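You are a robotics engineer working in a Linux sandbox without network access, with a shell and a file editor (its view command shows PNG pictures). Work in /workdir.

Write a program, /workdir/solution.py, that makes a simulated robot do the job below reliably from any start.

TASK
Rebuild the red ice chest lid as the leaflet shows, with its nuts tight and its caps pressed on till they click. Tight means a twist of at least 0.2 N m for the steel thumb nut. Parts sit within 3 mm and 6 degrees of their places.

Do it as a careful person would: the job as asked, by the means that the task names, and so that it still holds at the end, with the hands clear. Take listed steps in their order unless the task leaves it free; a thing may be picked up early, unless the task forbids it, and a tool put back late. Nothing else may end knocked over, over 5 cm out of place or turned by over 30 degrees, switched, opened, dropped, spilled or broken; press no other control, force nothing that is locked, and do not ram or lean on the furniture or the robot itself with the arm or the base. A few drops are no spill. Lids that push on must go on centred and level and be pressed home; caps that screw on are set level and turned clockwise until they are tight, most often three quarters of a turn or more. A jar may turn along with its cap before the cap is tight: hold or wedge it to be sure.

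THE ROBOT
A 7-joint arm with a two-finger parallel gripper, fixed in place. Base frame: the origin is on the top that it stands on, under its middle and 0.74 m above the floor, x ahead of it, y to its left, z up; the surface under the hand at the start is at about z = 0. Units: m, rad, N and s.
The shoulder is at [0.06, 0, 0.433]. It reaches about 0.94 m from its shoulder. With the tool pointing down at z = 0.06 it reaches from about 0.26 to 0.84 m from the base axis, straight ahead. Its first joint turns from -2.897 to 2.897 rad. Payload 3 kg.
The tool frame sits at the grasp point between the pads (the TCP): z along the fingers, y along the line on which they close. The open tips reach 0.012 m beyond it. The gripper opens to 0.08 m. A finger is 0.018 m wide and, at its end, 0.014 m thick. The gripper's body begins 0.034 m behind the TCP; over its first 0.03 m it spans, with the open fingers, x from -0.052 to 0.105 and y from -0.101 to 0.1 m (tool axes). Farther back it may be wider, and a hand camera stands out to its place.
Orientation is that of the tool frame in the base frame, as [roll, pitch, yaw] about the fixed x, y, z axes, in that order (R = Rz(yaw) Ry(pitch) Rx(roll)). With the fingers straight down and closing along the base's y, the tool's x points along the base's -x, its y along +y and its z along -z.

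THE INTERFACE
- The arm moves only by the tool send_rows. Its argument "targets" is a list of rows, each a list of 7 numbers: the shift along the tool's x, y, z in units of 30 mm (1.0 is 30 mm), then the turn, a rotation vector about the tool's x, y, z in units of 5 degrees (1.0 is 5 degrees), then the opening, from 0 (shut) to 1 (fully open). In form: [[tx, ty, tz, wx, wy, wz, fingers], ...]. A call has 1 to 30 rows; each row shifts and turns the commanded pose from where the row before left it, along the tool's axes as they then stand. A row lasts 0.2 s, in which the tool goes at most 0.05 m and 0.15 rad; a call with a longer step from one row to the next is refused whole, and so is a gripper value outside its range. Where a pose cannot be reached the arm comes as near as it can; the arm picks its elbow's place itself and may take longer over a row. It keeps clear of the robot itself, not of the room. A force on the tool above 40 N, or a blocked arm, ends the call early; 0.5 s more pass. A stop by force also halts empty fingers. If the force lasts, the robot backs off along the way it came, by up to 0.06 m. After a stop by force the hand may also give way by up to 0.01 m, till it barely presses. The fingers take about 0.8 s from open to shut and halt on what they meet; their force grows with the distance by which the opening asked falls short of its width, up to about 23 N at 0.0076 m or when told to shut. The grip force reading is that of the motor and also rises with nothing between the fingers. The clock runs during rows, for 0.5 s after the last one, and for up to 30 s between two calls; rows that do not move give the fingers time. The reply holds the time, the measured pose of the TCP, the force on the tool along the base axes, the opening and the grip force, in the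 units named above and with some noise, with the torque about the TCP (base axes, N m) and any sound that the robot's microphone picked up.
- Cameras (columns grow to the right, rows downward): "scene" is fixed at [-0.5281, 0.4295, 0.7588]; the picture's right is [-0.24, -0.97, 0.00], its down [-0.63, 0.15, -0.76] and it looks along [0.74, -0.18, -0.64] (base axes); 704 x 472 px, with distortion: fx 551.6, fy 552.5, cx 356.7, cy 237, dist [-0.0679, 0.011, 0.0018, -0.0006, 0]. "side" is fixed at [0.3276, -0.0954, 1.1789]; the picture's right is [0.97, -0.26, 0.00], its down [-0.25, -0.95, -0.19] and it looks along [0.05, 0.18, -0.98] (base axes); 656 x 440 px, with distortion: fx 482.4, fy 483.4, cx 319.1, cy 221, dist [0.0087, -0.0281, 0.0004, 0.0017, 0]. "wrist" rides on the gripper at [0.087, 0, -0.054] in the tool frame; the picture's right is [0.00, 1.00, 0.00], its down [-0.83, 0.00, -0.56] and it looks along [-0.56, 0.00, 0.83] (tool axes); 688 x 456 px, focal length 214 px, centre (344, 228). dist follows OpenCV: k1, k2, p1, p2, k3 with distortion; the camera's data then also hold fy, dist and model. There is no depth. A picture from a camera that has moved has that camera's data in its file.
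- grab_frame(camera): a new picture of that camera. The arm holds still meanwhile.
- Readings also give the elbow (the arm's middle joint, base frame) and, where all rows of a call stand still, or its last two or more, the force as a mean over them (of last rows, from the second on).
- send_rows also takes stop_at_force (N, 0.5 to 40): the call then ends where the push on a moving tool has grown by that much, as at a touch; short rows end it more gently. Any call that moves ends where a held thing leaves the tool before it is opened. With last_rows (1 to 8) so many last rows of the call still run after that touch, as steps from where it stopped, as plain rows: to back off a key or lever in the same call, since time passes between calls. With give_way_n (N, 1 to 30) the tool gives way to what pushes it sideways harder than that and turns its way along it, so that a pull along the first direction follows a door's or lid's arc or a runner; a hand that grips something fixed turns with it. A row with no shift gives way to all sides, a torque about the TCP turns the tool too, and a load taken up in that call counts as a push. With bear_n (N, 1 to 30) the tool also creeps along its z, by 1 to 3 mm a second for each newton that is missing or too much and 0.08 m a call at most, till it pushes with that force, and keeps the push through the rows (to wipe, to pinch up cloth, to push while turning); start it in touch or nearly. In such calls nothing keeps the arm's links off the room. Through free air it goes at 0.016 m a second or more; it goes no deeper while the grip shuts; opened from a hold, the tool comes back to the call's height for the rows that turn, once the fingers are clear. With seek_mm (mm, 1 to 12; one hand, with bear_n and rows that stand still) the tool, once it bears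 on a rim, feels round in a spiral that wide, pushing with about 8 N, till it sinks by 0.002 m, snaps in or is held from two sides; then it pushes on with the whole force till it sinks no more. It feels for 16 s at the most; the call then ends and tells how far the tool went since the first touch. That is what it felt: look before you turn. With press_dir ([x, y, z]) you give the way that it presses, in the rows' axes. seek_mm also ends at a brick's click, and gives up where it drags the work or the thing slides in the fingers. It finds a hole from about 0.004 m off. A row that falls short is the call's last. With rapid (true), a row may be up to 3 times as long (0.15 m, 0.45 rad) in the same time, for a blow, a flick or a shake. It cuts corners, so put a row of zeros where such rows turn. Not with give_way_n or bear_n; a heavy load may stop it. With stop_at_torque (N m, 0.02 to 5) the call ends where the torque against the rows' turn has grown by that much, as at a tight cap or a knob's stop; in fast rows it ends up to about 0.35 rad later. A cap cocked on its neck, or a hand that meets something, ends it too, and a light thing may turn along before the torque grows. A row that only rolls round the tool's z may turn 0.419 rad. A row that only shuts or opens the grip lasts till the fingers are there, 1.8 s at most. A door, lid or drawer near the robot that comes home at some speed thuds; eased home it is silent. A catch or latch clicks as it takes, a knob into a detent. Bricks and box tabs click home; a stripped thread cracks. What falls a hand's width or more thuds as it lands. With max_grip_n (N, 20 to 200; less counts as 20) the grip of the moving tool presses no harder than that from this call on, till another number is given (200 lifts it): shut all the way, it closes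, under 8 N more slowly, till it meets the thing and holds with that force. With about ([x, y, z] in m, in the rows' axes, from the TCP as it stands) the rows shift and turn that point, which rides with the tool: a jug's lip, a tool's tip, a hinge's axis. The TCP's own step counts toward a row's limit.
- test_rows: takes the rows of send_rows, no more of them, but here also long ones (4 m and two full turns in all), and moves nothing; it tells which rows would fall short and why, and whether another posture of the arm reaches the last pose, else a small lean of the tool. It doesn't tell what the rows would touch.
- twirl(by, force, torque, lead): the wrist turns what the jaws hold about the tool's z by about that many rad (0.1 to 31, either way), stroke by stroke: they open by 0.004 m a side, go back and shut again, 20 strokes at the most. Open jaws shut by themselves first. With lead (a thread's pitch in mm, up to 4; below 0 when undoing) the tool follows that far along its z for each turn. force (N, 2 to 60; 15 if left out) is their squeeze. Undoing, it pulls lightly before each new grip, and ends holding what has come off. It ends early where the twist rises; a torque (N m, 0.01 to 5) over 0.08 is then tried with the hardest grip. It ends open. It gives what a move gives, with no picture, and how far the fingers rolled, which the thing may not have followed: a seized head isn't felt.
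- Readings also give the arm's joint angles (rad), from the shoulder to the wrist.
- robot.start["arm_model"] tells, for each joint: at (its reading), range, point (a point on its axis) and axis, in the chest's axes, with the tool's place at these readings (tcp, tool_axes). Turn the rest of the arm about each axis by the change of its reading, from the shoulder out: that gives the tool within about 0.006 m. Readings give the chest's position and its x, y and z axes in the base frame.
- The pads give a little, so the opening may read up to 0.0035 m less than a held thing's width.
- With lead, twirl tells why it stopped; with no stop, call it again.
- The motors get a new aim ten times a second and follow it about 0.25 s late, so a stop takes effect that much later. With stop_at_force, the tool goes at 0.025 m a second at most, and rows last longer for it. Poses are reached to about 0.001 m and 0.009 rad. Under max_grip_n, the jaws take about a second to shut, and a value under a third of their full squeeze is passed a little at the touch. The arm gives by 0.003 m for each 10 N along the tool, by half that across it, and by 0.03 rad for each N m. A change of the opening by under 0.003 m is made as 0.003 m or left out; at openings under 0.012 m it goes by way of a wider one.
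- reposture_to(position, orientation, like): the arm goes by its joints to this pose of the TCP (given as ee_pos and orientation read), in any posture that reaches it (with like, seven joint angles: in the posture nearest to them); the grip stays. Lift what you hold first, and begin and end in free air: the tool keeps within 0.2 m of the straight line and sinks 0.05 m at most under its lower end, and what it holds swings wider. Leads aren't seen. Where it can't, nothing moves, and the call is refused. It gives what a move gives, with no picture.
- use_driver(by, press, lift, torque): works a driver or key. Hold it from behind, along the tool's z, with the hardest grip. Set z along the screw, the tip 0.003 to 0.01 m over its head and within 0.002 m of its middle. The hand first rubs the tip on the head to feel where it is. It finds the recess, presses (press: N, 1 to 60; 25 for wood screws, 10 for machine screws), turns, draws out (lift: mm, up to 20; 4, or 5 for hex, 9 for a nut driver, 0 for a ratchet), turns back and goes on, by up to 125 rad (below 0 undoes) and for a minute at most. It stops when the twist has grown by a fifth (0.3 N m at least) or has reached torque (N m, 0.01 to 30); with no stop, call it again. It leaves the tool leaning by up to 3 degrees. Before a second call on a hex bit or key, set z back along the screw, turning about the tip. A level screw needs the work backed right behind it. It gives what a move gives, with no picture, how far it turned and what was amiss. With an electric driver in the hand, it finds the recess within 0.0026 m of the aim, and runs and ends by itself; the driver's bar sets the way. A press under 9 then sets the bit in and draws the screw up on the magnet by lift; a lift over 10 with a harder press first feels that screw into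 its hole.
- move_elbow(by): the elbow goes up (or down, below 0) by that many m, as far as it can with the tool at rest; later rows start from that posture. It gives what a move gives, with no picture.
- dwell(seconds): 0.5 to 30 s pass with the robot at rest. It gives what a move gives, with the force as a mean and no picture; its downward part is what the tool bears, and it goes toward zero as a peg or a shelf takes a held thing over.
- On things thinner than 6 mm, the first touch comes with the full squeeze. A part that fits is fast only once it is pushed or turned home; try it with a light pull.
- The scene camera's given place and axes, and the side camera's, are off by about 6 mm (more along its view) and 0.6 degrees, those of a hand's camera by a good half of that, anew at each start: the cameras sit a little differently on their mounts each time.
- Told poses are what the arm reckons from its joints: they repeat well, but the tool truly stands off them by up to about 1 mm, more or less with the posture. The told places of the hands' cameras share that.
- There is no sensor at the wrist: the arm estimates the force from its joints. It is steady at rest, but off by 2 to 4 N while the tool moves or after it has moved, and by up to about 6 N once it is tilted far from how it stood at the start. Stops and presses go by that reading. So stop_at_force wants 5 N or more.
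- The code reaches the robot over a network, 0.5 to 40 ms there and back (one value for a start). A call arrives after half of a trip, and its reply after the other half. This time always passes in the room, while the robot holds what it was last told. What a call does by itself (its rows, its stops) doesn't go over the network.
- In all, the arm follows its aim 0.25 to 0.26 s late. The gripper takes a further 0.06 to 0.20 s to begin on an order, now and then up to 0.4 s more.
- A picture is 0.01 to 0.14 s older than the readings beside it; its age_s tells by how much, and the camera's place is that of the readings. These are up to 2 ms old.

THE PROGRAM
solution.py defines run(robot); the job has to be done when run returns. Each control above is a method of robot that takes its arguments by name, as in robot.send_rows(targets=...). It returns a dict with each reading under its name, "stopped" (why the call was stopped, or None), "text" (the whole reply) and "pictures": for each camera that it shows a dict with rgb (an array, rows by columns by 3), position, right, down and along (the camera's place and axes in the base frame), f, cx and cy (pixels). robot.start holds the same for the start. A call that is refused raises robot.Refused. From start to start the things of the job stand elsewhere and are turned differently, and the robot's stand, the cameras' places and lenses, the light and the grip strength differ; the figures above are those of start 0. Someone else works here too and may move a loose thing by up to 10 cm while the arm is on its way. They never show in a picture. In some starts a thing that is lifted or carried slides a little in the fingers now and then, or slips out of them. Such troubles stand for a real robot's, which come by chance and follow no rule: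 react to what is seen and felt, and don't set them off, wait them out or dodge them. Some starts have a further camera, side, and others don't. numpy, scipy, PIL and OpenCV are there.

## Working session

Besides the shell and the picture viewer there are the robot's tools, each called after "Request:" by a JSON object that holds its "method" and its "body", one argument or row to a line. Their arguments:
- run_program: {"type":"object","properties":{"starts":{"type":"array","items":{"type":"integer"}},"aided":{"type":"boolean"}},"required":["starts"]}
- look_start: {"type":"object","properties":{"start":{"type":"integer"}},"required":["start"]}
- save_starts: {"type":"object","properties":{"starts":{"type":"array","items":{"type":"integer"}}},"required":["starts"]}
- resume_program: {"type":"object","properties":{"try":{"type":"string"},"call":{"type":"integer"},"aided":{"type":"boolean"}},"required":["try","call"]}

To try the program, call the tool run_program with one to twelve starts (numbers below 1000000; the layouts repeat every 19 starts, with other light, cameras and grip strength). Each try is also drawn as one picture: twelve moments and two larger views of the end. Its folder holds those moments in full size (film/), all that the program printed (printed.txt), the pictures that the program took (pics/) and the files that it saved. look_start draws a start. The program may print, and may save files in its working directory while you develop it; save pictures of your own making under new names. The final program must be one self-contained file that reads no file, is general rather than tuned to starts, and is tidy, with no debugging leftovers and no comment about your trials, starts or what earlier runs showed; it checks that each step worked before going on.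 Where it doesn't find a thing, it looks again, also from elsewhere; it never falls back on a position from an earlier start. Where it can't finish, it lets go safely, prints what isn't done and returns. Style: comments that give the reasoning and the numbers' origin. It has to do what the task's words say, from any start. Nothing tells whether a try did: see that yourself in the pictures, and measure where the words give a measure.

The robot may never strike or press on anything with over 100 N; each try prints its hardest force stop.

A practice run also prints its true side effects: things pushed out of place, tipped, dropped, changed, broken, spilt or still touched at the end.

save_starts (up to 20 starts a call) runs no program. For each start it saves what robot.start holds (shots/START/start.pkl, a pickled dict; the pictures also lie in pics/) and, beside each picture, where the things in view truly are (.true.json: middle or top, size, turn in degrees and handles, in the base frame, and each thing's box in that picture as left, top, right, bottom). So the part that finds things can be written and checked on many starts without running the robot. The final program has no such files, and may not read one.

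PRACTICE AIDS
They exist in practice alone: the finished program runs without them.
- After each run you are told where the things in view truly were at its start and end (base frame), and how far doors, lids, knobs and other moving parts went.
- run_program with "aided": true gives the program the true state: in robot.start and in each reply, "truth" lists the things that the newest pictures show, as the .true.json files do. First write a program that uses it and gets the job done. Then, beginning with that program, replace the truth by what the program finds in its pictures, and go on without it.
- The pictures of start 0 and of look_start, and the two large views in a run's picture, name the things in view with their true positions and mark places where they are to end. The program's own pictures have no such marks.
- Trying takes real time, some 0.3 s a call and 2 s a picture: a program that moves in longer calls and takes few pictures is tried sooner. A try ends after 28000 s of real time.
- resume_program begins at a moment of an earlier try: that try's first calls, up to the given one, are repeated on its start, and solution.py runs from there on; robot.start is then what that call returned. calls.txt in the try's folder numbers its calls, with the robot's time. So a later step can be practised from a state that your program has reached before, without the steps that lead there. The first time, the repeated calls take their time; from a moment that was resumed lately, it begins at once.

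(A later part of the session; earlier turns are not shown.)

```bash
cd /workdir/dev; cat src/30_shapes.py src/40_vision.py
```

```text
# ---------------------------------------------------------------------------
# The things of the job. Sizes are measured in the hand camera's pictures.
# ---------------------------------------------------------------------------

def oblong(left, right, near, far):
    return np.array([(left, near), (right, near), (right, far), (left, far)], float)


def centred(width, length, x=0.0):
    return oblong(x - width / 2, x + width / 2, -length / 2, length / 2)


def circle(radius, x=0.0, y=0.0, sides=24):
    """A polygon whose sides touch the circle."""
    angles = np.arange(sides) * 2 * np.pi / sides
    return np.c_[np.cos(angles), np.sin(angles)] * radius / np.cos(np.pi / sides) + (x, y)


def along_outline(outline, z, spacing, corner=0.0):
    """Rows of (point, tangent, outward normal) along a counter-clockwise outline, and their sides."""
    rows, sides = [], []
    for side, (a, b) in enumerate(zip(outline, np.roll(outline, -1, 0))):
        length, (tx, ty) = np.linalg.norm(b - a) - 2 * corner, unit(b - a)
        count = max(1, round(length / spacing))
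        for place in corner + (np.arange(count) + 0.5) / count * length:
            rows.append([(a[0] + tx * place, a[1] + ty * place, z), (tx, ty, 0), (ty, -tx, 0)])
            sides.append(side)
    return np.array(rows), np.array(sides)


class Solid:
    """A convex outline drawn out from z = low to z = high in a frame."""

    def __init__(self, outline, low, high, frame=np.eye(4), spacing=2 * MM):
        count, up = len(outline), np.array([0, 0, 1.0])
        way = unit(np.roll(outline, -1, 0) - outline)
        normals = np.vstack([np.c_[way[:, 1], -way[:, 0], np.zeros(count)], -up, up])
        offsets = np.r_[(normals[:count, :2] * outline).sum(1), -low, high]
        rows, faces, creases = [], [], []
        for z, lid in ((low, count), (high, count + 1)):
            rim, sides = along_outline(outline, z, spacing)
            rows += list(rim)
            faces += [(side, lid) for side in sides]
            creases += [True] * len(rim)
        # Upright edges count only where they bound the picture: a drum has no others.
        steps = max(1, round((high - low) / spacing))
        for side, z in product(range(count), low + (np.arange(steps) + 0.5) / steps * (high - low)):
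            before = (side - 1) % count
            rows.append([(*outline[side], z), up, unit(normals[side] + normals[before])])
            faces.append((before, side))
            creases.append(False)
        self.rows, self.faces, self.creases = np.array(rows) @ frame[:3, :3].T, np.array(faces), np.array(creases)
        self.rows[:, 0] += frame[:3, 3]
        self.normals = normals @ frame[:3, :3].T
        self.offsets = offsets + self.normals @ frame[:3, 3]
        self.corners = carry(frame, [(*corner, z) for corner in outline for z in (low, high)])

    def box(self, pose=np.eye(4), pad=0.0):
        return Box(self.corners.min(0), self.corners.max(0), pose, pad)

    def edges(self, eye):
        facing = (self.normals @ eye > self.offsets)[self.faces].sum(1)
        return self.rows[(facing == 1) | ((facing == 2) & self.creases)]

    def covers(self, eye, points):
        """Whether each point lies in this solid, or behind it as seen from the eye."""
        inside = self.offsets + 0.1 * MM - points @ self.normals.T
        rate = (eye - points) @ self.normals.T
        reach = inside / np.where(np.abs(rate) < 1e-12, 1e-12, rate)
        return np.where(rate < 0, reach, 0).max(1).clip(0) < np.where(rate >= 0, reach, 1).min(1)


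class Cushion(Solid):
    """A block whose edges are rounded off. Only its outline in a picture is sharp."""

    def __init__(self, width, length, height, rounding=3.6 * MM):
        super().__init__(centred(width, length), 0, height, spacing=3 * MM)
        self.rounding = rounding
        inner = np.array([width, length, height]) / 2 - rounding
        off_corners = (np.abs((self.rows[:, 0] - (0, 0, height / 2)) * self.rows[:, 1]) < inner).all(1)
        self.rows, self.faces = self.rows[off_corners], self.faces[off_corners]
        self.rows[:, 2] = self.normals[self.faces].sum(1)
        self.rows[:, 0] -= rounding * self.rows[:, 2]

    def edges(self, eye):
        inner_faces = self.normals @ eye > self.offsets - self.rounding
        rows = self.rows[inner_faces[self.faces].sum(1) == 1]
        outward = unit(np.cross(rows[:, 1], rows[:, 0] - eye))
        rows[:, 2] = outward * np.sign((outward * rows[:, 2]).sum(1, keepdims=True))
        rows[:, 0] += self.rounding * rows[:, 2]
        return rows


class Shape:
    """Solids, and marks such as holes on their upper faces. The origin is on the underside."""

    def __init__(self, solids, marks=()):
        self.solids = solids
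        self.marks = np.concatenate([np.empty((0, 3, 3)), *marks])
        self.corners = np.vstack([np.empty((0, 3))] + [solid.corners for solid in solids])
        self.radius, self.height = np.linalg.norm(self.corners[:, :2], axis=1).max(), self.corners[:, 2].max()

    def edges(self, eye):
        """Rows of (point, tangent, outward normal) for all that shows from the eye."""
        rows = [self.marks]
        for solid in self.solids:
            shown = solid.edges(eye)
            for other in self.solids:
                if other is not solid:
                    shown = shown[~other.covers(eye, shown[:, 0])]
            rows.append(shown)
        return np.concatenate(rows)

    @cached_property
    def spheres(self):
        """Rows of (x, y, z, radius) that line the underside and each solid's edges, 16 mm apart at most."""
        rows = []
        for box in (solid.box() for solid in self.solids):
            inner = np.maximum(box.half - 3.5 * MM, 0)
            centres = lattice(*[np.linspace(-half, half, 1 + int(np.ceil(half / 0.008))) for half in inner])
            on_edge, centres = (np.abs(centres) == inner).sum(1) > 1, carry(box.frame, centres)
            rows += [(*centre, 4 * MM) for centre in centres[on_edge | (centres[:, 2] < 5 * MM)]]
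        return np.array(sorted(rows, key=lambda row: (row[0] // 0.04, row[1])))


def holes(z, *circles):
    return [along_outline(circle(*(np.array(hole) * MM), sides=12), z * MM, 1)[0] for hole in circles]


def block(left, right, near, far, low, high, spacing=2):
    return Solid(oblong(left, right, near, far) * MM, low * MM, high * MM, spacing=spacing * MM)


def drum(radius, low, high, frame=np.eye(4)):
    return Solid(circle(radius * MM), low * MM, high * MM, frame)


# The shell's frame: on the table under its middle, x along it and y toward its hinge side.
DECK = 26 * MM
POCKET_FLOOR = 8 * MM
STUD_TOP = 43 * MM
POCKETS = [(-88.5 * MM, 92 * MM), (-29.5 * MM, 66 * MM), (29.5 * MM, 66 * MM), (88.5 * MM, 92 * MM)]  # x, length
POCKET_WIDTH = 43 * MM
STUDS = np.array([(-85, 77), (85, 77), (0, -77)]) * MM
POSTS = lattice((-129, 129), (-32, 32)) * MM
RIM = along_outline(centred(292 * MM, 192 * MM), DECK, 6 * MM, corner=15 * MM)[0]
POCKET_RIMS = [along_outline(centred(POCKET_WIDTH, length, x), DECK, 6 * MM, corner=4 * MM)[0] * [[1], [1], [-1]]
               for x, length in POCKETS]
SHELL_SIZE = np.array([148 * MM, 98 * MM, DECK])

KNUCKLE = shift(0, 25 * MM, 6 * MM) @ turn(y=np.pi / 2)
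MOUNTING_HOLES = holes(8, (3.85, 0, 0), (2.9, -18, 0), (2.9, 18, 0))
SHAPES = {
    "long foam": Shape([Cushion(41.4 * MM, 90.4 * MM, 30.5 * MM)]),
    "short foam": Shape([Cushion(41.4 * MM, 64.4 * MM, 30.5 * MM)]),
    "hinge": Shape([block(-25, 25, -13, 20, 0, 8), drum(6, -25, -11.5, KNUCKLE), drum(6, 11.5, 25, KNUCKLE)],
                   MOUNTING_HOLES),
    "latch": Shape([block(-26, 26, -24, 13, 0, 8), block(-12.5, 12.5, -29, -24, 0, 10),
                    block(-12.5, 12.5, -35, -24, 10, 15)], MOUNTING_HOLES),
    "nut": Shape([drum(12, 7, 18), drum(9, 0, 7)], holes(18, (3.5, 0, 0))),
    "liner": Shape([block(-141, 141, -47, 47, 0, 4, 6), block(-115.5, 115.5, -52.7, 52.7, 0, 14.6, 6),
                    block(-35, 35, -8.7, 8.7, 14.6, 31, 4)], holes(4, *[(3.8, *post / MM) for post in POSTS])),
    "leaflet": Shape([block(-210, 210, 0, 193, 0, 2, 50)]),   # its foot
    "cap": Shape([drum(8.75, 0, 17)]),
    # For carrying: the bare shell, built round its two middle pockets, and the finished lid.
    "shell": Shape([block(-148, 148, 33, 98, 0, 26), block(-148, 148, -98, -33, 0, 26), block(-8, 8, -33, 33, 0, 26),
                    block(-148, -51, -33, 33, 0, 26), block(51, 148, -33, 33, 0, 26)]
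                   + [block(x - 3, x + 3, y - 3, y + 3, 26, 43) for x, y in np.vstack([STUDS, POSTS]) / MM]),
    "lid": Shape([block(-148, 148, -98, 98, 0, 26), block(-141, 141, -53, 53, 26, 41), block(-35, 35, -8.7, 8.7, 41, 57),
                  block(-110, 110, 64, 108, 26, 38), block(-26, 26, -112, -64, 26, 41)]
                 + [block(x - 12, x + 12, y - 12, y + 12, 34, 52) for x, y in STUDS / MM]
                 + [block(x - 9, x + 9, y - 9, y + 9, 30, 47) for x, y in POSTS / MM]),
}
WHOLE = ("shell", "lid")
NEEDED = {"long foam": 2, "short foam": 2, "hinge": 2, "latch": 1, "nut": 3, "liner": 1, "cap": 4}
# Kinds that may be taken for each other from afar, the large ones first.
RIVALS = (("liner",), ("long foam", "short foam"), ("hinge", "latch"), ("nut", "cap"))
# The turn after which a part looks the same.
PERIOD = {"long foam": np.pi, "short foam": np.pi, "hinge": 2 * np.pi, "latch": 2 * np.pi, "liner": np.pi,
          "nut": 0, "cap": 0, "shell": 2 * np.pi, "lid": 2 * np.pi}
# The heights at which a part shows its footprint. Steel sides mirror the wood: only tops count.
LEVELS = {"long foam": (0.003, 0.029), "short foam": (0.003, 0.029), "hinge": (0.002, 0.008), "latch": (0.008,),
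          "liner": (0.001, 0.014), "leaflet": (0.002,), "nut": (0.018,), "cap": (0.004, 0.017)}


@dataclass(eq=False)
class Part:
    kind: str
    pose: np.ndarray
    merit: float = 0.0   # how well it matched its pattern from afar; 1 once it was checked from close by

    @property
    def shape(self):
        return SHAPES[self.kind]

    @property
    def spheres(self):
        return np.c_[carry(self.pose, self.shape.spheres[:, :3]), self.shape.spheres[:, 3]]

    def box(self, pad=0.0):
        return Box(self.shape.corners.min(0), self.shape.corners.max(0), self.pose, pad)

    def boxes(self, pad=0.0):
        return [solid.box(self.pose, pad) for solid in self.shape.solids]

    def within(self, frame):
        """The same part, given that its pose is one in this frame."""
        return Part(self.kind, frame @ self.pose, self.merit)

# ---------------------------------------------------------------------------
# Seeing: pictures, and the fit of a shape's edges to them.
# ---------------------------------------------------------------------------

class Camera:
    """A lens at a pose whose axes are the picture's right, its down and the line of sight."""

    def __init__(self, picture):
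        self.pose = shift(*picture["position"])
        axes = np.stack([picture["right"], picture["down"], picture["along"]], 1)
        self.pose[:3, :3] = Rotation.from_matrix(axes).as_matrix()
        self.focal = np.array([picture["f"], picture.get("fy", picture["f"])], float)
        self.centre = np.array([picture["cx"], picture["cy"]], float)
        self.dist = np.array(picture.get("dist", np.zeros(5)), float)
        self.size = np.array(picture["rgb"].shape[1::-1])

    @property
    def eye(self):
        return self.pose[:3, 3]

    def project(self, points, pose=None):
        """Pixels of points; those behind the lens or far off its axis land outside the picture."""
        pose = self.pose if pose is None else pose
        local = (points - pose[:3, 3]) @ pose[:3, :3]
        flat = local[..., :2] / np.maximum(local[..., 2:], 1e-4)
        if self.dist.any():
            (k1, k2, p1, p2, k3), x, y = self.dist, flat[..., 0], flat[..., 1]
            r2 = np.minimum(x * x + y * y, 4.0)
            radial = 1 + r2 * (k1 + r2 * (k2 + r2 * k3))
            flat = np.stack([x * radial + 2 * p1 * x * y + p2 * (r2 + 2 * x * x),
                             y * radial + 2 * p2 * x * y + p1 * (r2 + 2 * y * y)], -1)
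        return np.clip(flat * self.focal + self.centre, -3000, 3000)

    def meets(self, pixels, z):
        """Where the pixels' rays meet the level z; far away if they point upward."""
        flat = cv2.undistortPoints(((pixels - self.centre) / self.focal).reshape(-1, 1, 2), np.eye(3), self.dist)
        rays = np.c_[flat[:, 0], np.ones(len(flat))].reshape(*pixels.shape[:-1], 3) @ self.pose[:3, :3].T
        return self.eye + rays * (z - self.eye[2]) / np.minimum(rays[..., 2:], -1e-3)


def sample(image, pixels, outside=0):
    """An image's values at pixels given as rows x columns x 2."""
    return cv2.remap(image, pixels.astype(np.float32), None, cv2.INTER_LINEAR, borderValue=[outside] * 3)


def paint(mask, pixels, value):
    """Fill the convex hull of the pixels, to a sixteenth of a pixel."""
    cv2.fillConvexPoly(mask, cv2.convexHull(np.rint(pixels * 16).astype(np.int32)), value, shift=4)


def past_hand(camera, opening):
    """The mask of pixels that look past the hand; `camera` stands in the tool frame.

    The outlines are those of the fingers and of the body's lower edge, 2 mm larger all round.
    """
    mask = np.ones(camera.size[::-1], np.uint8)
    for side in (-1, 1):
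        pad = lattice((-11, 11), (-2, 16), (14, -8))
        root = np.vstack([pad[pad[:, 2] < 0], lattice((-14, 14), (0, 30), (-36,))])
        for corners in (pad, root):
            paint(mask, camera.project((corners * MM + (0, opening / 2, 0)) * (1, side, 1)), 0)
    mask[int(camera.project(np.array([22 * MM, 0, -32 * MM]))[1]):] = 0
    return mask


class View(Camera):
    """A picture with its camera. `clear` marks the pixels that may be used, `screens` what is held.

    `doubt` is how far off it may show a place: 6 mm and 0.6 degrees at a metre, if uncalibrated.
    """

    def __init__(self, picture, mount=np.eye(4), clear=None, doubt=0.017, screens=()):
        super().__init__(picture)
        self.told, self.doubt, self.screens = self.pose, doubt, screens
        self.pose = self.told @ mount
        self.rgb = picture["rgb"].astype(np.float32)
        self.clear = np.ones(self.rgb.shape[:2], np.uint8) if clear is None else clear

    def shows(self, points, boxes=(), border=3):
        """Whether each point is in the picture, neither behind the hand nor behind a box."""
        clear = cv2.erode(self.clear, np.ones((2 * border + 1,) * 2, np.uint8), borderValue=0)
        shown = sample(clear, self.project(points)[None])[0] > 0
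        for box in (*boxes, *self.screens):
            shown &= ~box.hides(self.eye, points)
        return shown

    def table_mask(self, screens):
        """The usable pixels whose rays reach the table's level without meeting a box."""
        columns, rows = np.meshgrid(*[np.arange(2, size, 4) for size in self.size])
        ground = self.meets(np.stack([columns, rows], -1), 0)
        hidden = np.any([box.hides(self.eye, ground) for box in (*screens, *self.screens)], 0).astype(np.uint8)
        return self.clear * (cv2.resize(hidden * 255, tuple(self.size.tolist())) < 40)

    @cached_property
    def tones(self):
        return np.log(cv2.GaussianBlur(self.rgb, (0, 0), 0.7) + 3)

    @property
    def redness(self):
        """About 0.7 on the wooden table, lit or shaded, and 0.1 on the parts."""
        return self.tones[..., 0] - self.tones[..., 1]

    @property
    def blueness(self):
        return self.tones[..., 2] - self.tones[..., 0]


class EdgeFit:
    """Moves a pose until the edges of a shape lie on edges in the pictures.

    `edges(view, pose)` gives rows of (point, tangent, outward normal) in the thing's own frame.
    `spread` tells for each of the six ways to move (about `pivot`) how far off the pose may be.
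    With `bright`, the thing is known to be brighter than what lies outward of its edges.
    """

    STEP = 0.25  # pixels between the samples across an edge

    def __init__(self, views, edges, pose, spread, bright=False, pivot=None):
        self.views, self.edges, self.bright = views, edges, bright
        self.free = np.flatnonzero(spread)
        self.spread = np.array(spread, float)[self.free]
        self.pivot = pose if pivot is None else pivot
        self.rest = inverse(self.pivot) @ pose
        self.change = np.zeros(len(self.free))   # in units of the spread
        self.support, self.count, self.matches = 0.0, 0, []
        self.doubt = self.spread.copy()
        self.search()
        for _ in range(3):
            self.refine()
        self.pose = self.moved(self.change)

    def moved(self, change):
        six = np.zeros(6)
        six[self.free] = change * self.spread
        return self.pivot @ nudge(six) @ self.rest

    def linearise(self, view):
        """Edge points, their pixels and normals there, and how the free moves shift them."""
        pose = self.moved(self.change)
        rows = self.edges(view, pose)
        points = rows[:, 0]
        pixels = view.project(carry(pose, points))
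        along, outward = (view.project(carry(pose, points + rows[:, k] * 0.2 * MM)) - pixels for k in (1, 2))
        normals = unit(along[:, ::-1] * (1, -1))
        normals *= np.where((normals * outward).sum(1) < 0, -1, 1)[:, None]
        shifts = [((view.project(carry(self.moved(self.change + 0.01 * way), points)) - pixels) * normals).sum(1)
                  for way in np.eye(len(self.free))]
        return points, pixels, normals, np.stack(shifts, 1) / 0.01

    def strengths(self, view, pixels, normals, reach):
        """How clear an edge is (0 to 1) at each offset, up to `reach` pixels, along each normal."""
        offsets = np.arange(-reach - 2, reach + 2.01, self.STEP)
        line = pixels[:, None] + offsets[:, None] * normals[:, None]
        along = (normals[:, ::-1] * (1, -1))[:, None]
        profile = sum(sample(view.rgb, line + k * along) for k in (-1.5, -0.5, 0.5, 1.5)) / 4
        slope = gaussian_filter1d(profile, 0.6 / self.STEP, axis=1, order=1) / self.STEP
        slope = np.maximum(-slope[..., 1], 0) * 1.7 if self.bright else np.linalg.norm(slope, axis=-1)
        cut = int(2 / self.STEP)
        # Grain and wood texture give 2 to 4 grey levels a pixel, a part's outline 10 and more.
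        return (slope / (slope + 10))[:, cut:-cut]

    def search(self):
        """Try a grid over the three freest moves, so that the fit starts on the right edges."""
        found = [(view, *self.linearise(view)[1:]) for view in self.views]
        found = [item for item in found if len(item[1])]
        if not found:
            return
        effect = np.percentile(np.abs(np.vstack([item[3] for item in found])), 90, axis=0)
        counts = np.where(effect >= np.sort(effect)[-3:][0], np.clip(np.ceil(effect), 1, 10), 0).astype(int)
        grid = lattice(*[np.arange(-count, count + 1) / max(count, 1) for count in counts])
        blur = max(0.5, (effect / np.maximum(counts, 1))[counts > 0].max() / 2)
        score = np.zeros(len(grid))
        for view, pixels, normals, shifts in found:
            reach = int(min(effect.sum() + 3, 60))
            strength = gaussian_filter1d(self.strengths(view, pixels, normals, reach), blur / self.STEP, axis=1)
            index = np.rint((grid @ shifts.T + reach) / self.STEP).astype(int).clip(0, strength.shape[1] - 1)
            score += strength[np.arange(len(pixels)), index].sum(1)
        self.change = grid[np.argmax(score * (1 - 0.02 * (grid ** 2).sum(1)))]

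    def refine(self, reach=2):
        """Match each point with the clearest edge near it and solve for the least robust error."""
        self.matches, parts = [], []
        for view in self.views:
            points, pixels, normals, shifts = self.linearise(view)
            if not len(points):
                continue
            strength = self.strengths(view, pixels, normals, reach)
            peak, rows = strength[:, 1:-1].argmax(1) + 1, np.arange(len(points))
            before, best, after = (strength[rows, peak + k] for k in (-1, 0, 1))
            weight = np.where((best >= before) & (best >= after) & (best > 0.2), best, 0)
            between = np.clip(0.5 * (before - after) / np.minimum(before - 2 * best + after, -1e-9), -1, 1)
            offsets = (peak + between) * self.STEP - reach
            parts.append((shifts, offsets, weight))
            good = weight > 0
            self.matches.append((view, points[good], (pixels + offsets[:, None] * normals)[good], normals[good]))
        if not parts:
            self.support, self.count = 0.0, 0
            return
        shifts, offsets, weight = (np.concatenate(column) for column in zip(*parts))
        step = np.zeros(len(self.free))
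        for _ in range(6):
            trust = weight / (1 + ((offsets - shifts @ step) / 0.6) ** 2)
            normal = shifts.T @ (shifts * trust[:, None]) + np.eye(len(step))
            step = np.linalg.solve(normal, shifts.T @ (trust * offsets) - self.change)
        self.change = self.change + step
        self.doubt = np.sqrt(np.diag(np.linalg.inv(normal))) * self.spread
        self.count = int(((weight > 0) & (np.abs(offsets - shifts @ step) < 0.8)).sum())
        self.support = self.count / len(offsets)


def calibrate(matches, mount, shell):
    """The hand camera's true place on its mount, and the shell's pose, from matched edges.

    Views from several sides part the two; the deck's known height fixes the scale.
    """
    def errors(x):
        moved, pose = nudge(x[:6] * MM), shell @ level(*x[6:] * MM)
        misses = [((view.project(carry(pose, points), view.told @ moved) - pixels) * normals).sum(1)
                  for view, points, pixels, normals in matches]
        return np.concatenate(misses + [x[:3] / 8, x[3:6] / 12])  # twice the mount's stated errors

    first = np.r_[mount[:3, 3], Rotation.from_matrix(mount[:3, :3]).as_rotvec(), 0, 0, 0] / MM
    x = least_squares(errors, first, loss="soft_l1", f_scale=0.3, diff_step=None, max_nfev=25).x
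    return nudge(x[:6] * MM), shell @ level(*x[6:] * MM)


def contrast(image):
    """Local contrast, clipped so that no one bright thing outweighs a pattern."""
    return np.clip(image - cv2.GaussianBlur(image, (0, 0), 5), -0.15, 0.15)


def shell_guesses(views, cell=4 * MM):
    """Likely poses of the shell, the best first: its pale deck and darker pockets seen from above."""
    xs = np.arange(-0.9, 0.9, cell)
    ground = np.stack([*np.meshgrid(xs, xs), np.full((len(xs),) * 2, DECK)], -1)
    maps = []
    for view in views:
        pixels = view.project(ground)
        seen = cv2.erode(sample(view.clear, pixels), np.ones((9, 9), np.uint8))
        maps.append(contrast(np.log(sample(view.rgb, pixels)[..., 1] + 4)) * seen)
    u, v = np.meshgrid(*[np.arange(-0.2, 0.2 + cell / 2, cell)] * 2)
    found = []
    for yaw in np.arange(0, 180, 3) * DEG:
        x, y = np.abs(u * np.cos(yaw) + v * np.sin(yaw)), np.abs(v * np.cos(yaw) - u * np.sin(yaw))
        pattern = ((x < SHELL_SIZE[0]) & (y < SHELL_SIZE[1])).astype(np.float32)
        for middle, length in POCKETS:
            pattern[(np.abs(x - middle) < POCKET_WIDTH / 2) & (y < length / 2)] = 0.6
        pattern = contrast(pattern)
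        score = sum(np.maximum(cv2.filter2D(image, -1, pattern), 0) for image in maps) / (pattern ** 2).sum()
        for _ in range(3):
            _, best, _, (column, row) = cv2.minMaxLoc(score)
            found.append((best, level(xs[column], xs[row], yaw)))
            cv2.circle(score, (column, row), 12, 0, -1)
    guesses = []
    for _, pose in sorted(found, key=lambda item: -item[0]):
        if all(apart(pose, other) > 0.05 for other in guesses):
            guesses.append(pose)
    return guesses
```

```bash
cd /workdir/dev; cat src/45_finding.py src/50_bench.py
```

```text
class Plan:
    """A stretch of table seen from above, merged from several views.

    Each view is thrown onto the levels of a part's top and bottom. What is not wood on both, in
    most views, is a footprint; gloss and knots in the wood move from view to view and drop out.
    """

    CELL = 2 * MM

    def __init__(self, views, frame, low, high, deck_colour, screens):
        """`screens` are boxes that may stand between the cameras and the table."""
        self.views, self.frame, self.low, self.deck_colour = views, frame, np.array(low), deck_colour
        x, y = np.meshgrid(*[np.arange(a, b, self.CELL) for a, b in zip(low, high)])
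        self.ground = carry(frame, np.stack([x, y, 0 * x], -1))
        self.free = np.ones(x.shape, np.uint8)
        self.masks, self.weights = [view.table_mask(screens) for view in views], []
        for view in views:   # near and steep views count most
            distance = np.linalg.norm(self.ground - view.eye, axis=-1)
            self.weights.append((view.eye[2] / distance ** 2) ** 2 * (distance < 0.55))

    def exclude(self, box):
        paint(self.free, (carry(inverse(self.frame), box.corners())[:, :2] - self.low) / self.CELL, 0)

    def merge(self, images, levels):
        """The weighted mean over the views of the least value on the levels; 0.25 where unseen."""
        total, weight = 0.25e-3, 1e-3
        for view, image, mask, share in zip(self.views, images, self.masks, self.weights):
            pixels = [view.project(self.ground + (0, 0, z)) for z in levels]
            share = share * np.min([sample(mask, place) for place in pixels], 0)
            total = total + share * np.min([sample(image, place) for place in pixels], 0)
            weight = weight + share
        return (total / weight).astype(np.float32)

    def footprints(self, kind):
        red, green, blue = self.deck_colour
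        if "foam" in kind:   # log(blue / red) lies 0.6 above the deck's on foam, and below it on wood
            likeness = [(view.blueness - np.log(blue / red) - 0.1) / 0.2 for view in self.views]
        else:                # log(red / green) lies 0.3 (gloss) to 0.6 above the deck's on wood
            likeness = [(np.log(red / green) + 0.28 - view.redness) / 0.16 for view in self.views]
        return self.merge([np.clip(image, 0, 1).astype(np.float32) for image in likeness], LEVELS[kind])

    def pattern(self, kind, yaw):
        """A footprint (sum 1) with a 6 mm ring round it (sum -1)."""
        shape = SHAPES[kind]
        half = int(shape.radius / self.CELL) + 6
        fine = np.zeros((4 * (2 * half + 1),) * 2, np.uint8)
        for solid in shape.solids:
            paint(fine, 4 * (carry(turn(z=yaw), solid.corners)[:, :2] / self.CELL + half) + 1.5, 1)
        ring = cv2.dilate(fine, cv2.getStructuringElement(cv2.MORPH_ELLIPSE, (25, 25))) - fine
        inside, ring = (cv2.resize(image.astype(np.float32), None, fx=0.25, fy=0.25, interpolation=cv2.INTER_AREA)
                        for image in (fine, ring))
        return inside / inside.sum() - ring / ring.sum()

    def match(self, kind, yaws):
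        """For each cell the best score of the kind's pattern, and its turn."""
        image = self.footprints(kind) * self.free
        scores = np.array([cv2.filter2D(image, -1, self.pattern(kind, yaw), borderType=cv2.BORDER_REPLICATE)
                           for yaw in yaws])
        return scores.max(0), yaws[scores.argmax(0)]

    def best(self, kind, scores, yaws):
        cell = np.unravel_index((scores * self.free).argmax(), scores.shape)
        x, y = self.low + np.array(cell[::-1]) * self.CELL
        return Part(kind, self.frame @ level(x, y, yaws[cell]), scores[cell] * self.free[cell])

    def parts(self):
        """All that looks like a part. Large ones go first, as a small pattern also fits their corners."""
        found = []
        for rivals in RIVALS:
            step = (3 if rivals == ("liner",) else 7.5) * DEG
            matches = {kind: self.match(kind, np.arange(0, PERIOD[kind] + 0.01, step)) for kind in rivals}
            while True:
                part = max((self.best(kind, *matches[kind]) for kind in rivals), key=lambda part: part.merit)
                if part.merit < 0.42:   # real parts score 0.55 to 0.9
                    break
                found.append(part)
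                self.exclude(part.box(3 * MM))
        return found


# ---------------------------------------------------------------------------
# What stands where, and the looks that find it out.
# ---------------------------------------------------------------------------

LEAFLET_LEAN = turn(x=60 * DEG)
LEAFLET_SIZE = (0.21, 0.306)   # half its width, and its length up the slope


class Bench:
    """The state of the workplace. Its frame is the nest's, with y pointing away from the robot."""

    CELL = 5 * MM
    LINE = np.arange(-0.9, 0.9, CELL)   # the cells' places along either axis

    def __init__(self):
        self.frame = None
        self.nest = None       # the shell's pose between its cleats
        self.shell = None
        self.leaflet = None    # the middle of its lower edge
        self.wood = None       # the cells that have been seen as bare table
        self.bounds = None     # how far the table has been seen to reach: right, near, far
        self.loose = []        # parts on the table
        self.mounted = []      # parts on the shell, with poses in the shell's frame
        self.held = None       # the part in the hand, with its pose in the tool frame
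        self.phantoms = []     # what looked like a part from afar, but not from close by
        self.reserved = []     # boxes round places that are to stay free

    def discard(self, part):
        self.loose.remove(part)
        self.phantoms.append(part)

    def leave(self, part):
        """Note that a part now lies on the table."""
        if part.kind in WHOLE:
            self.shell = part.pose
        else:
            self.loose.append(part)

    def settle(self, shell, views, paleness):
        """Begin the bench anew from the shell's pose."""
        self.nest = self.shell = self.frame = shell
        if carry(inverse(shell), [(*AXIS, 0)])[0, 1] > 0:
            self.frame = shell @ turn(z=np.pi)
        self.wood = None
        self.see_table(views, paleness)

    def wood_in(self, view, paleness):
        """The cells that a view shows as wood, which is much redder than the pale things."""
        x, y = np.meshgrid(self.LINE, self.LINE)
        pixels = view.project(carry(self.frame, np.stack([x, y, 0 * x], -1)))
        wood = sample(view.redness * view.clear, pixels) > paleness + 0.28
        return binary_erosion(wood, iterations=1 + int(view.doubt / self.CELL))

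    def see_table(self, views, paleness):
        """Extend the table's known bounds by the rows and columns that hold 10 cm of wood."""
        self.wood = np.any([self.wood_in(view, paleness) for view in views]
                           + [self.wood] * (self.wood is not None), 0)
        self.bounds = []
        for axis, side in ((0, 1), (1, -1), (1, 1)):
            lacking = (self.wood.sum(axis) * self.CELL < 0.1) & (side * self.LINE > 0.3)
            self.bounds.append(side * np.abs(self.LINE[lacking]).min(initial=0.9))

    def is_table(self, points):
        """For each set of points, whether all are over the table and most have been seen bare."""
        local = carry(inverse(self.frame), points)[..., :2]
        bare = sample(self.wood.astype(np.float32), (local - self.LINE[0]) / self.CELL)
        return (bare.mean(-1) > 0.6) & (local[..., 1].min(-1) > self.bounds[1] + 0.01)

    def furniture(self):
        """What the arm keeps off besides the job: walls, leaflets and the neighbouring job.

        Walls stand 1 cm beyond where the table ends, behind and to the right. Until the leaflet
        has been seen it may be 8 cm along and 3 cm across from its place behind the nest. The
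        neighbouring job fills the table from 0.4 m left of the nest's middle on.
        """
        right, _, far = self.bounds
        behind, (half, length) = self.frame @ shift(y=0.236), LEAFLET_SIZE
        stand, along, across = (behind, 0.08, 0.03) if self.leaflet is None else (self.leaflet, 0, 0)
        return [Box((-half - along, 0, -0.2), (half + along, length, across), stand @ LEAFLET_LEAN, 8 * MM),
                Box((-0.8, 0, -0.2), (-0.29, length, 0.015), behind @ LEAFLET_LEAN),
                Box((-1.2, -0.15, 0), (-0.4, 0.3, 0.045), self.frame),
                Box((-1.2, -0.15, 0), (-0.46, 0.3, 0.2), self.frame),
                Box((-2, far, 0), (2, 2, 2), self.frame),
                Box((right, -2, 0), (2, 2, 2), self.frame)]

    def cleats(self):
        """The four strips of the nest, 12 mm high."""
        ends = [((-45, 99, 0), (45, 114, 12)), ((149, -38, 0), (164, 38, 12))]
        return [Box(np.array(low) * MM, np.array(high) * MM, self.nest @ turn(z=yaw))
                for (low, high), yaw in product(ends, (0, np.pi))]

    def shell_boxes(self):
        """The shell's body, its studs and posts, and what is mounted on it."""
        boxes = [Box(SHELL_SIZE * (-1, -1, 0), SHELL_SIZE, self.shell)]
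        boxes += [Box((*xy, DECK), (*xy, STUD_TOP - 3 * MM), self.shell, 3 * MM) for xy in (*STUDS, *POSTS)]
        return boxes + self.mounted_boxes(self.shell)

    def mounted_boxes(self, shell, pad=0.0):
        return [box for part in self.mounted for box in part.within(shell).boxes(pad)]

    def obstacles(self, *but):
        """All that stands in the hand's way, but for what it holds and the parts named."""
        if self.shell is None:
            return []
        lifted = any(part and part.kind in WHOLE for part in (self.held, *but))
        loose = [part.box(2 * MM) for part in self.loose if part not in but]
        return self.furniture() + self.cleats() + ([] if lifted else self.shell_boxes()) + loose

    def shell_edges(self, view, pose):
        """The deck's rim and the rims of its empty pockets, as far as they show."""
        rows = np.concatenate([RIM] + POCKET_RIMS)
        return rows[view.shows(carry(pose, rows[:, 0]), STAND + self.mounted_boxes(pose, 2 * MM))]

    def shell_in(self, view, near):
        """The shell's pose as one close view shows it round a point, or None.

        It includes the play of the arm's joints in that posture, so it suits the next move only.
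        """
        fit = EdgeFit([view], self.shell_edges, self.shell, (2.5 * MM, 2.5 * MM, 0.5 * MM, 0, 0, 1 * DEG),
                      bright=True, pivot=shift(*near))
        note("shell", round(fit.support, 2), fit.count, fit.change * fit.spread / MM, fit.doubt / MM)
        return shift(z=-fit.pose[2, 3]) @ fit.pose if fit.support > 0.7 and fit.count > 15 else None

    def find_leaflet(self, views, deck_colour):
        """Place the leaflet by its footprint, then more closely by the edges of its white sheet."""
        plan = Plan(views, self.frame, (-0.34, 0.16), (0.32, 0.46), deck_colour, STAND)
        found = plan.best("leaflet", *plan.match("leaflet", np.arange(-6, 7) * DEG))
        half, length = LEAFLET_SIZE
        rows = along_outline(oblong(-half, half, 0, length), 0, 0.012)[0] @ LEAFLET_LEAN[:3, :3].T
        rows = rows[rows[:, 0, 2] < 0.12]
        near = [view for view in views if apart(view.pose, found.pose) < 0.5]
        fit = EdgeFit(near, lambda view, pose: rows[view.shows(carry(pose, rows[:, 0]), STAND)],
                      found.pose, (0.04, 0.005, 0, 0, 0, 1.5 * DEG), bright=True)
        if fit.count > 30 and apart(fit.pose, self.frame @ shift(y=0.236)) < 0.1:
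            self.leaflet = fit.pose
        found.pose, found.merit = fit.pose, fit.support
        return found

    def parts_in(self, views, deck_colour, low=None, high=None):
        """The parts that the views show on the table, or on a stretch of it."""
        right, near, far = self.bounds
        low = np.maximum((-0.39, near), (-1, -1) if low is None else low)
        high = np.minimum((right, far), (1, 1) if high is None else high)
        shell = self.shell_boxes()[:1] + self.mounted_boxes(self.shell)
        plan = Plan(views, self.frame, low, high, deck_colour, STAND + self.furniture() + shell)
        for box in self.cleats() + shell:
            plan.exclude(box)
        parts = plan.parts()
        for part, phantom in product(parts, self.phantoms):
            if apart(part.pose, phantom.pose) < 8 * MM:
                part.merit /= 2
        return parts


class Eyes:
    """Aims the hand camera and keeps the bench up to date."""

    def __init__(self, arm, bench):
        self.arm, self.bench = arm, bench
        self.lens = Camera(arm.robot.start["pictures"]["wrist"])   # in the tool frame
        self.lens.pose = inverse(arm.pose) @ self.lens.pose
        self.mount = np.eye(4)
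        self.deck_colour = np.array([125.0, 110.0, 90.0])   # beige; measured once the shell is found

    @property
    def paleness(self):
        return np.log(self.deck_colour[0] / self.deck_colour[1])

    def snap(self):
        picture = self.arm.robot.grab_frame(camera="wrist")["pictures"]["wrist"]
        screens = self.bench.held.within(self.arm.pose).boxes(3 * MM) if self.bench.held else []
        return View(picture, self.mount, past_hand(self.lens, self.arm.opening), 0.0, screens)

    def aims(self, target, distances, tilts=(0, 20, -20, 40), rows=(130, 210)):
        """Tool poses that show the target in the picture's middle column, from all sides."""
        poses = []
        for distance, tilt, row, yaw in product(distances, tilts, rows, np.arange(0, 360, 30)):
            ray = self.lens.pose[:3, :3] @ unit(np.array([0, (row - self.lens.centre[1]) / self.lens.focal[1], 1]))
            poses.append(shift(*target) @ turn(z=yaw * DEG) @ DOWN @ turn(y=tilt * DEG)
                         @ shift(*-(self.lens.eye + distance * ray)))
        return np.array(poses)

    def sharpness(self, poses, points):
        """For each tool pose and each point on a level face, the pixels to a millimetre; 0 if unseen."""
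        clear = cv2.erode(past_hand(self.lens, self.arm.opening), np.ones((25, 25), np.uint8), borderValue=0)
        local = carry(np.linalg.inv(poses), points)
        seen = sample(clear, self.lens.project(local)) > 0
        eyes = carry(poses, [self.lens.eye])[:, 0]
        for box in STAND + (self.bench.furniture() if self.bench.shell is not None else []):
            seen &= ~box.hides(eyes[:, None], points)
        distance = np.linalg.norm(points - eyes[:, None], axis=-1)
        steep = np.maximum(eyes[:, None, 2] - points[:, 2], 0) / distance
        return seen * self.lens.focal[0] * MM / distance * np.sqrt(steep)

    def look(self, poses, worth):
        """Take a picture from the worthiest of the poses that the arm can take with 12 mm to spare."""
        boxes = [Box(-box.half, box.half, box.frame, box.pad + 0.012) for box in self.bench.obstacles()]
        usable = (worth > 0) & (self.arm.hand_gap(poses, self.arm.opening, boxes, self.arm.load) > 6 * MM)
        order = [i for i in np.argsort(-worth) if usable[i]]
        for first in range(0, min(len(order), 320), 16):
            batch = order[first:first + 16]
            postures, costs = self.arm.postures(poses[batch][:, None], self.arm.opening, boxes, self.arm.load)
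            gain = worth[batch] / worth[order[0]] - 0.15 * costs
            for k in [k for k in np.argsort(-gain) if np.isfinite(costs[k])][:3]:
                try:
                    self.arm.travel(poses[batch[k]], postures[k])
                except Trouble:
                    if self.arm.dropped:
                        raise
                    continue
                return self.snap()
        return None

    def look_anew(self, target, points, distance, before):
        """A picture of the points round a target, from another side than the views `before`."""
        poses = self.aims(target, (distance, distance + 0.04))
        worth = np.minimum(self.sharpness(poses, points), 1.2).mean(1)
        for view in before:
            turned = wrap(np.array([heading(pose) for pose in poses]) - heading(self.tool_of(view)))
            worth *= np.clip(np.abs(turned), 0.1, 1.3)
        return self.look(poses, worth)

    def look_round(self, target, points, distances):
        """Pictures of the points round a target, each from another side."""
        views = []
        for distance in distances:
            views += filter(None, [self.look_anew(target, points, distance, views)])
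        return views

    def tool_of(self, view):
        return view.told @ inverse(self.lens.pose)

    # -- the shell --

    def find_shell(self):
        """Guess from the first pictures; where that misleads, add some from high above and guess again."""
        pictures = self.arm.robot.start["pictures"]
        views = [View(picture, clear=past_hand(self.lens, WIDE) if camera == "wrist" else None)
                 for camera, picture in pictures.items()]
        inward = np.append(AXIS + unit(self.arm.pose[:2, 3] - AXIS) * 0.33, 0.38)
        for again in range(3):
            for guess in shell_guesses(views)[:1 + again]:
                if self.study_shell(guess, views):
                    return
            for yaw in np.arange(again * 45, 360, 90) * DEG:
                poses = np.array([shift(*inward) @ turn(z=yaw + more) @ DOWN for more in (0, 0.3, -0.3)])
                views += filter(None, [self.look(poses, np.ones(3))])
        raise Trouble("the lid shell was not found")

    def study_shell(self, guess, views):
        """Look at the shell from five sides, which also calibrates the camera's mount."""
        bench, matches, close, taken = self.bench, [], [], []
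        bench.settle(guess, views, self.paleness)
        rims = np.concatenate([RIM] + POCKET_RIMS)[::4, 0]
        for distance in (0.26, 0.17, 0.15, 0.17, 0.15):
            view = self.look_anew((*bench.shell[:2, 3], DECK), carry(bench.shell, rims), distance, taken)
            if view is None:
                continue
            taken.append(view)
            # Before the first calibration the camera's distance is uncertain too: try three.
            starts = [(0, (8 * MM, 8 * MM, 4 * MM, 0.005, 0.005, 2 * DEG))] if matches else [
                (z, (0.025, 0.025, 4 * MM, 0.005, 0.005, 5 * DEG)) for z in (-7 * MM, 0, 7 * MM)]
            fit = max((EdgeFit([view], bench.shell_edges, shift(z=z) @ bench.shell, spread, bright=True)
                       for z, spread in starts), key=lambda fit: fit.support)
            note("study", round(fit.support, 2), fit.count)
            if fit.support < 0.7 or fit.count < 60:
                views.append(view)
                if not matches:
                    return False
                continue
            matches += fit.matches
            close.append(view)
            self.mount, bench.shell = calibrate(matches, self.mount, bench.shell)
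            for view in close:
                view.pose = view.told @ self.mount
            bench.settle(bench.shell, views + close, self.paleness)
        if len(close) < 3:
            return False
        bench.nest = bench.shell = self.hinge_side_out(close)
        self.views = close
        ribs = carry(bench.shell, lattice((-0.059, 0, 0.059), np.linspace(-0.06, 0.06, 7), (DECK,)))
        self.deck_colour = np.median([colour for view in close for colour in
                                      sample(view.rgb, view.project(ribs)[None])[0][view.shows(ribs, STAND)]], axis=0)
        return True

    def hinge_side_out(self, views):
        """Turn the shell's frame half round if its studs and pins stand where plain deck should be."""
        patch = lattice(np.arange(-5, 6) * MM, np.arange(-5, 6) * MM, (DECK,))
        marks = [(x + pin, y, 0) for (x, y), pin in product(STUDS, (-18 * MM, 0, 18 * MM))]
        roughness = []
        for pose in (self.bench.shell, self.bench.shell @ turn(z=np.pi)):
            patches = [(view, carry(pose, patch + mark)) for view, mark in product(views, marks)]
            greens = [sample(view.rgb, view.project(points)[None])[0, :, 1] for view, points in patches
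                      if view.shows(points, STAND).all()]
            roughness.append(np.median([green.std() / green.mean() for green in greens] or [0]))
        return self.bench.shell @ turn(z=np.pi * (roughness[1] > roughness[0]))

    def follow_shell(self):
        """Measure the shell anew from two sides: work on it shifts it, and so may other people."""
        bench, views = self.bench, []
        for distances, doubts in (((0.17, 0.17), (4 * MM, 20 * MM)), ((0.28, 0.28), (20 * MM,))):
            views += self.look_round((*bench.shell[:2, 3], DECK), carry(bench.shell, RIM[::4, 0]), distances)
            guesses = [bench.shell] if len(doubts) > 1 else [
                guess @ turn(z=np.pi * (guess[:, 0] @ bench.shell[:, 0] < 0)) for guess in shell_guesses(views)[:3]]
            for guess, doubt in product(guesses, doubts):
                fit = EdgeFit(views, bench.shell_edges, guess, (doubt, doubt, 0, 0, 0, doubt / 0.15), bright=True)
                note("follow", round(fit.support, 2), fit.count, (inverse(bench.shell) @ fit.pose)[:2, 3] / MM, heading(inverse(bench.shell) @ fit.pose) / DEG)
                if fit.support > 0.7 and fit.count > 60:
                    bench.shell = fit.pose
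                    return views
        raise Trouble("the shell was not found again")

    # -- the table --

    def table_points(self, cell):
        """Points of the table, between the neighbouring job and the walls, that the arm might reach."""
        right, near, far = self.bench.bounds
        points = carry(self.bench.frame, lattice(np.arange(-0.36, right - 0.02, cell),
                                                 np.arange(near + 0.02, far - 0.02, cell), (0.01,)))
        taken = np.any([box.distance(points) < 0 for box in STAND + self.bench.furniture() + self.bench.shell_boxes()], 0)
        return points[~taken & (np.linalg.norm(points[:, :2] - AXIS, axis=1) < 0.95)]

    def cover(self, views, enough=0.5):
        """Add pictures until they show all of the table with `enough` pixels to a millimetre."""
        points = self.table_points(0.04)
        poses = np.concatenate([self.aims(target, (0.3,), (0, -20, 30), (170,))[k % 2::2]
                                for k, target in enumerate(self.table_points(0.12))])
        poses = poses[self.arm.hand_gap(poses, self.arm.opening, self.bench.obstacles()) > 0.02]
        covers, wanted = self.sharpness(poses, points) > enough, np.ones(len(points), bool)
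        while len(views) < 24:
            for view in views:
                wanted &= self.sharpness(self.tool_of(view)[None], points)[0] < 0.95 * enough
            worth = (covers & wanted).sum(1).astype(float)
            view = self.look(poses, worth * (worth >= 2))
            if view is None:
                break
            views.append(view)
            self.bench.see_table([view], self.paleness)

    def survey(self, views):
        """List all loose parts. Once the leaflet is placed, more of the table is known to be open."""
        self.cover(views)
        if self.bench.leaflet is None:
            self.bench.find_leaflet(views, self.deck_colour)
            self.cover(views)
        self.bench.loose = self.bench.parts_in(views, self.deck_colour)
        note("survey", len(views), [(p.kind, p.pose[:2, 3].round(3).tolist(), round(float(p.merit), 2)) for p in self.bench.loose])

    def search(self, place, radius=0.13):
        """List anew the parts round a place; by default as far as someone may have moved one."""
        bench, points = self.bench, self.table_points(0.02)
        points = points[np.linalg.norm(points[:, :2] - place[:2], axis=1) < radius]
        views = self.look_round((*place[:2], 0), points, (0.22, 0.22, 0.18))
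        middle = carry(inverse(bench.frame), [place])[0, :2]
        found = bench.parts_in(views, self.deck_colour, middle - radius - 0.16, middle + radius + 0.16)

        def near(part):
            return np.linalg.norm(part.pose[:2, 3] - place[:2]) < radius

        bench.loose = [part for part in bench.loose if not near(part)] + [part for part in found if near(part)]
        note("search", place, len(views), [(p.kind, p.pose[:2, 3].round(3).tolist(), round(float(p.merit), 2)) for p in found if near(p)])
```

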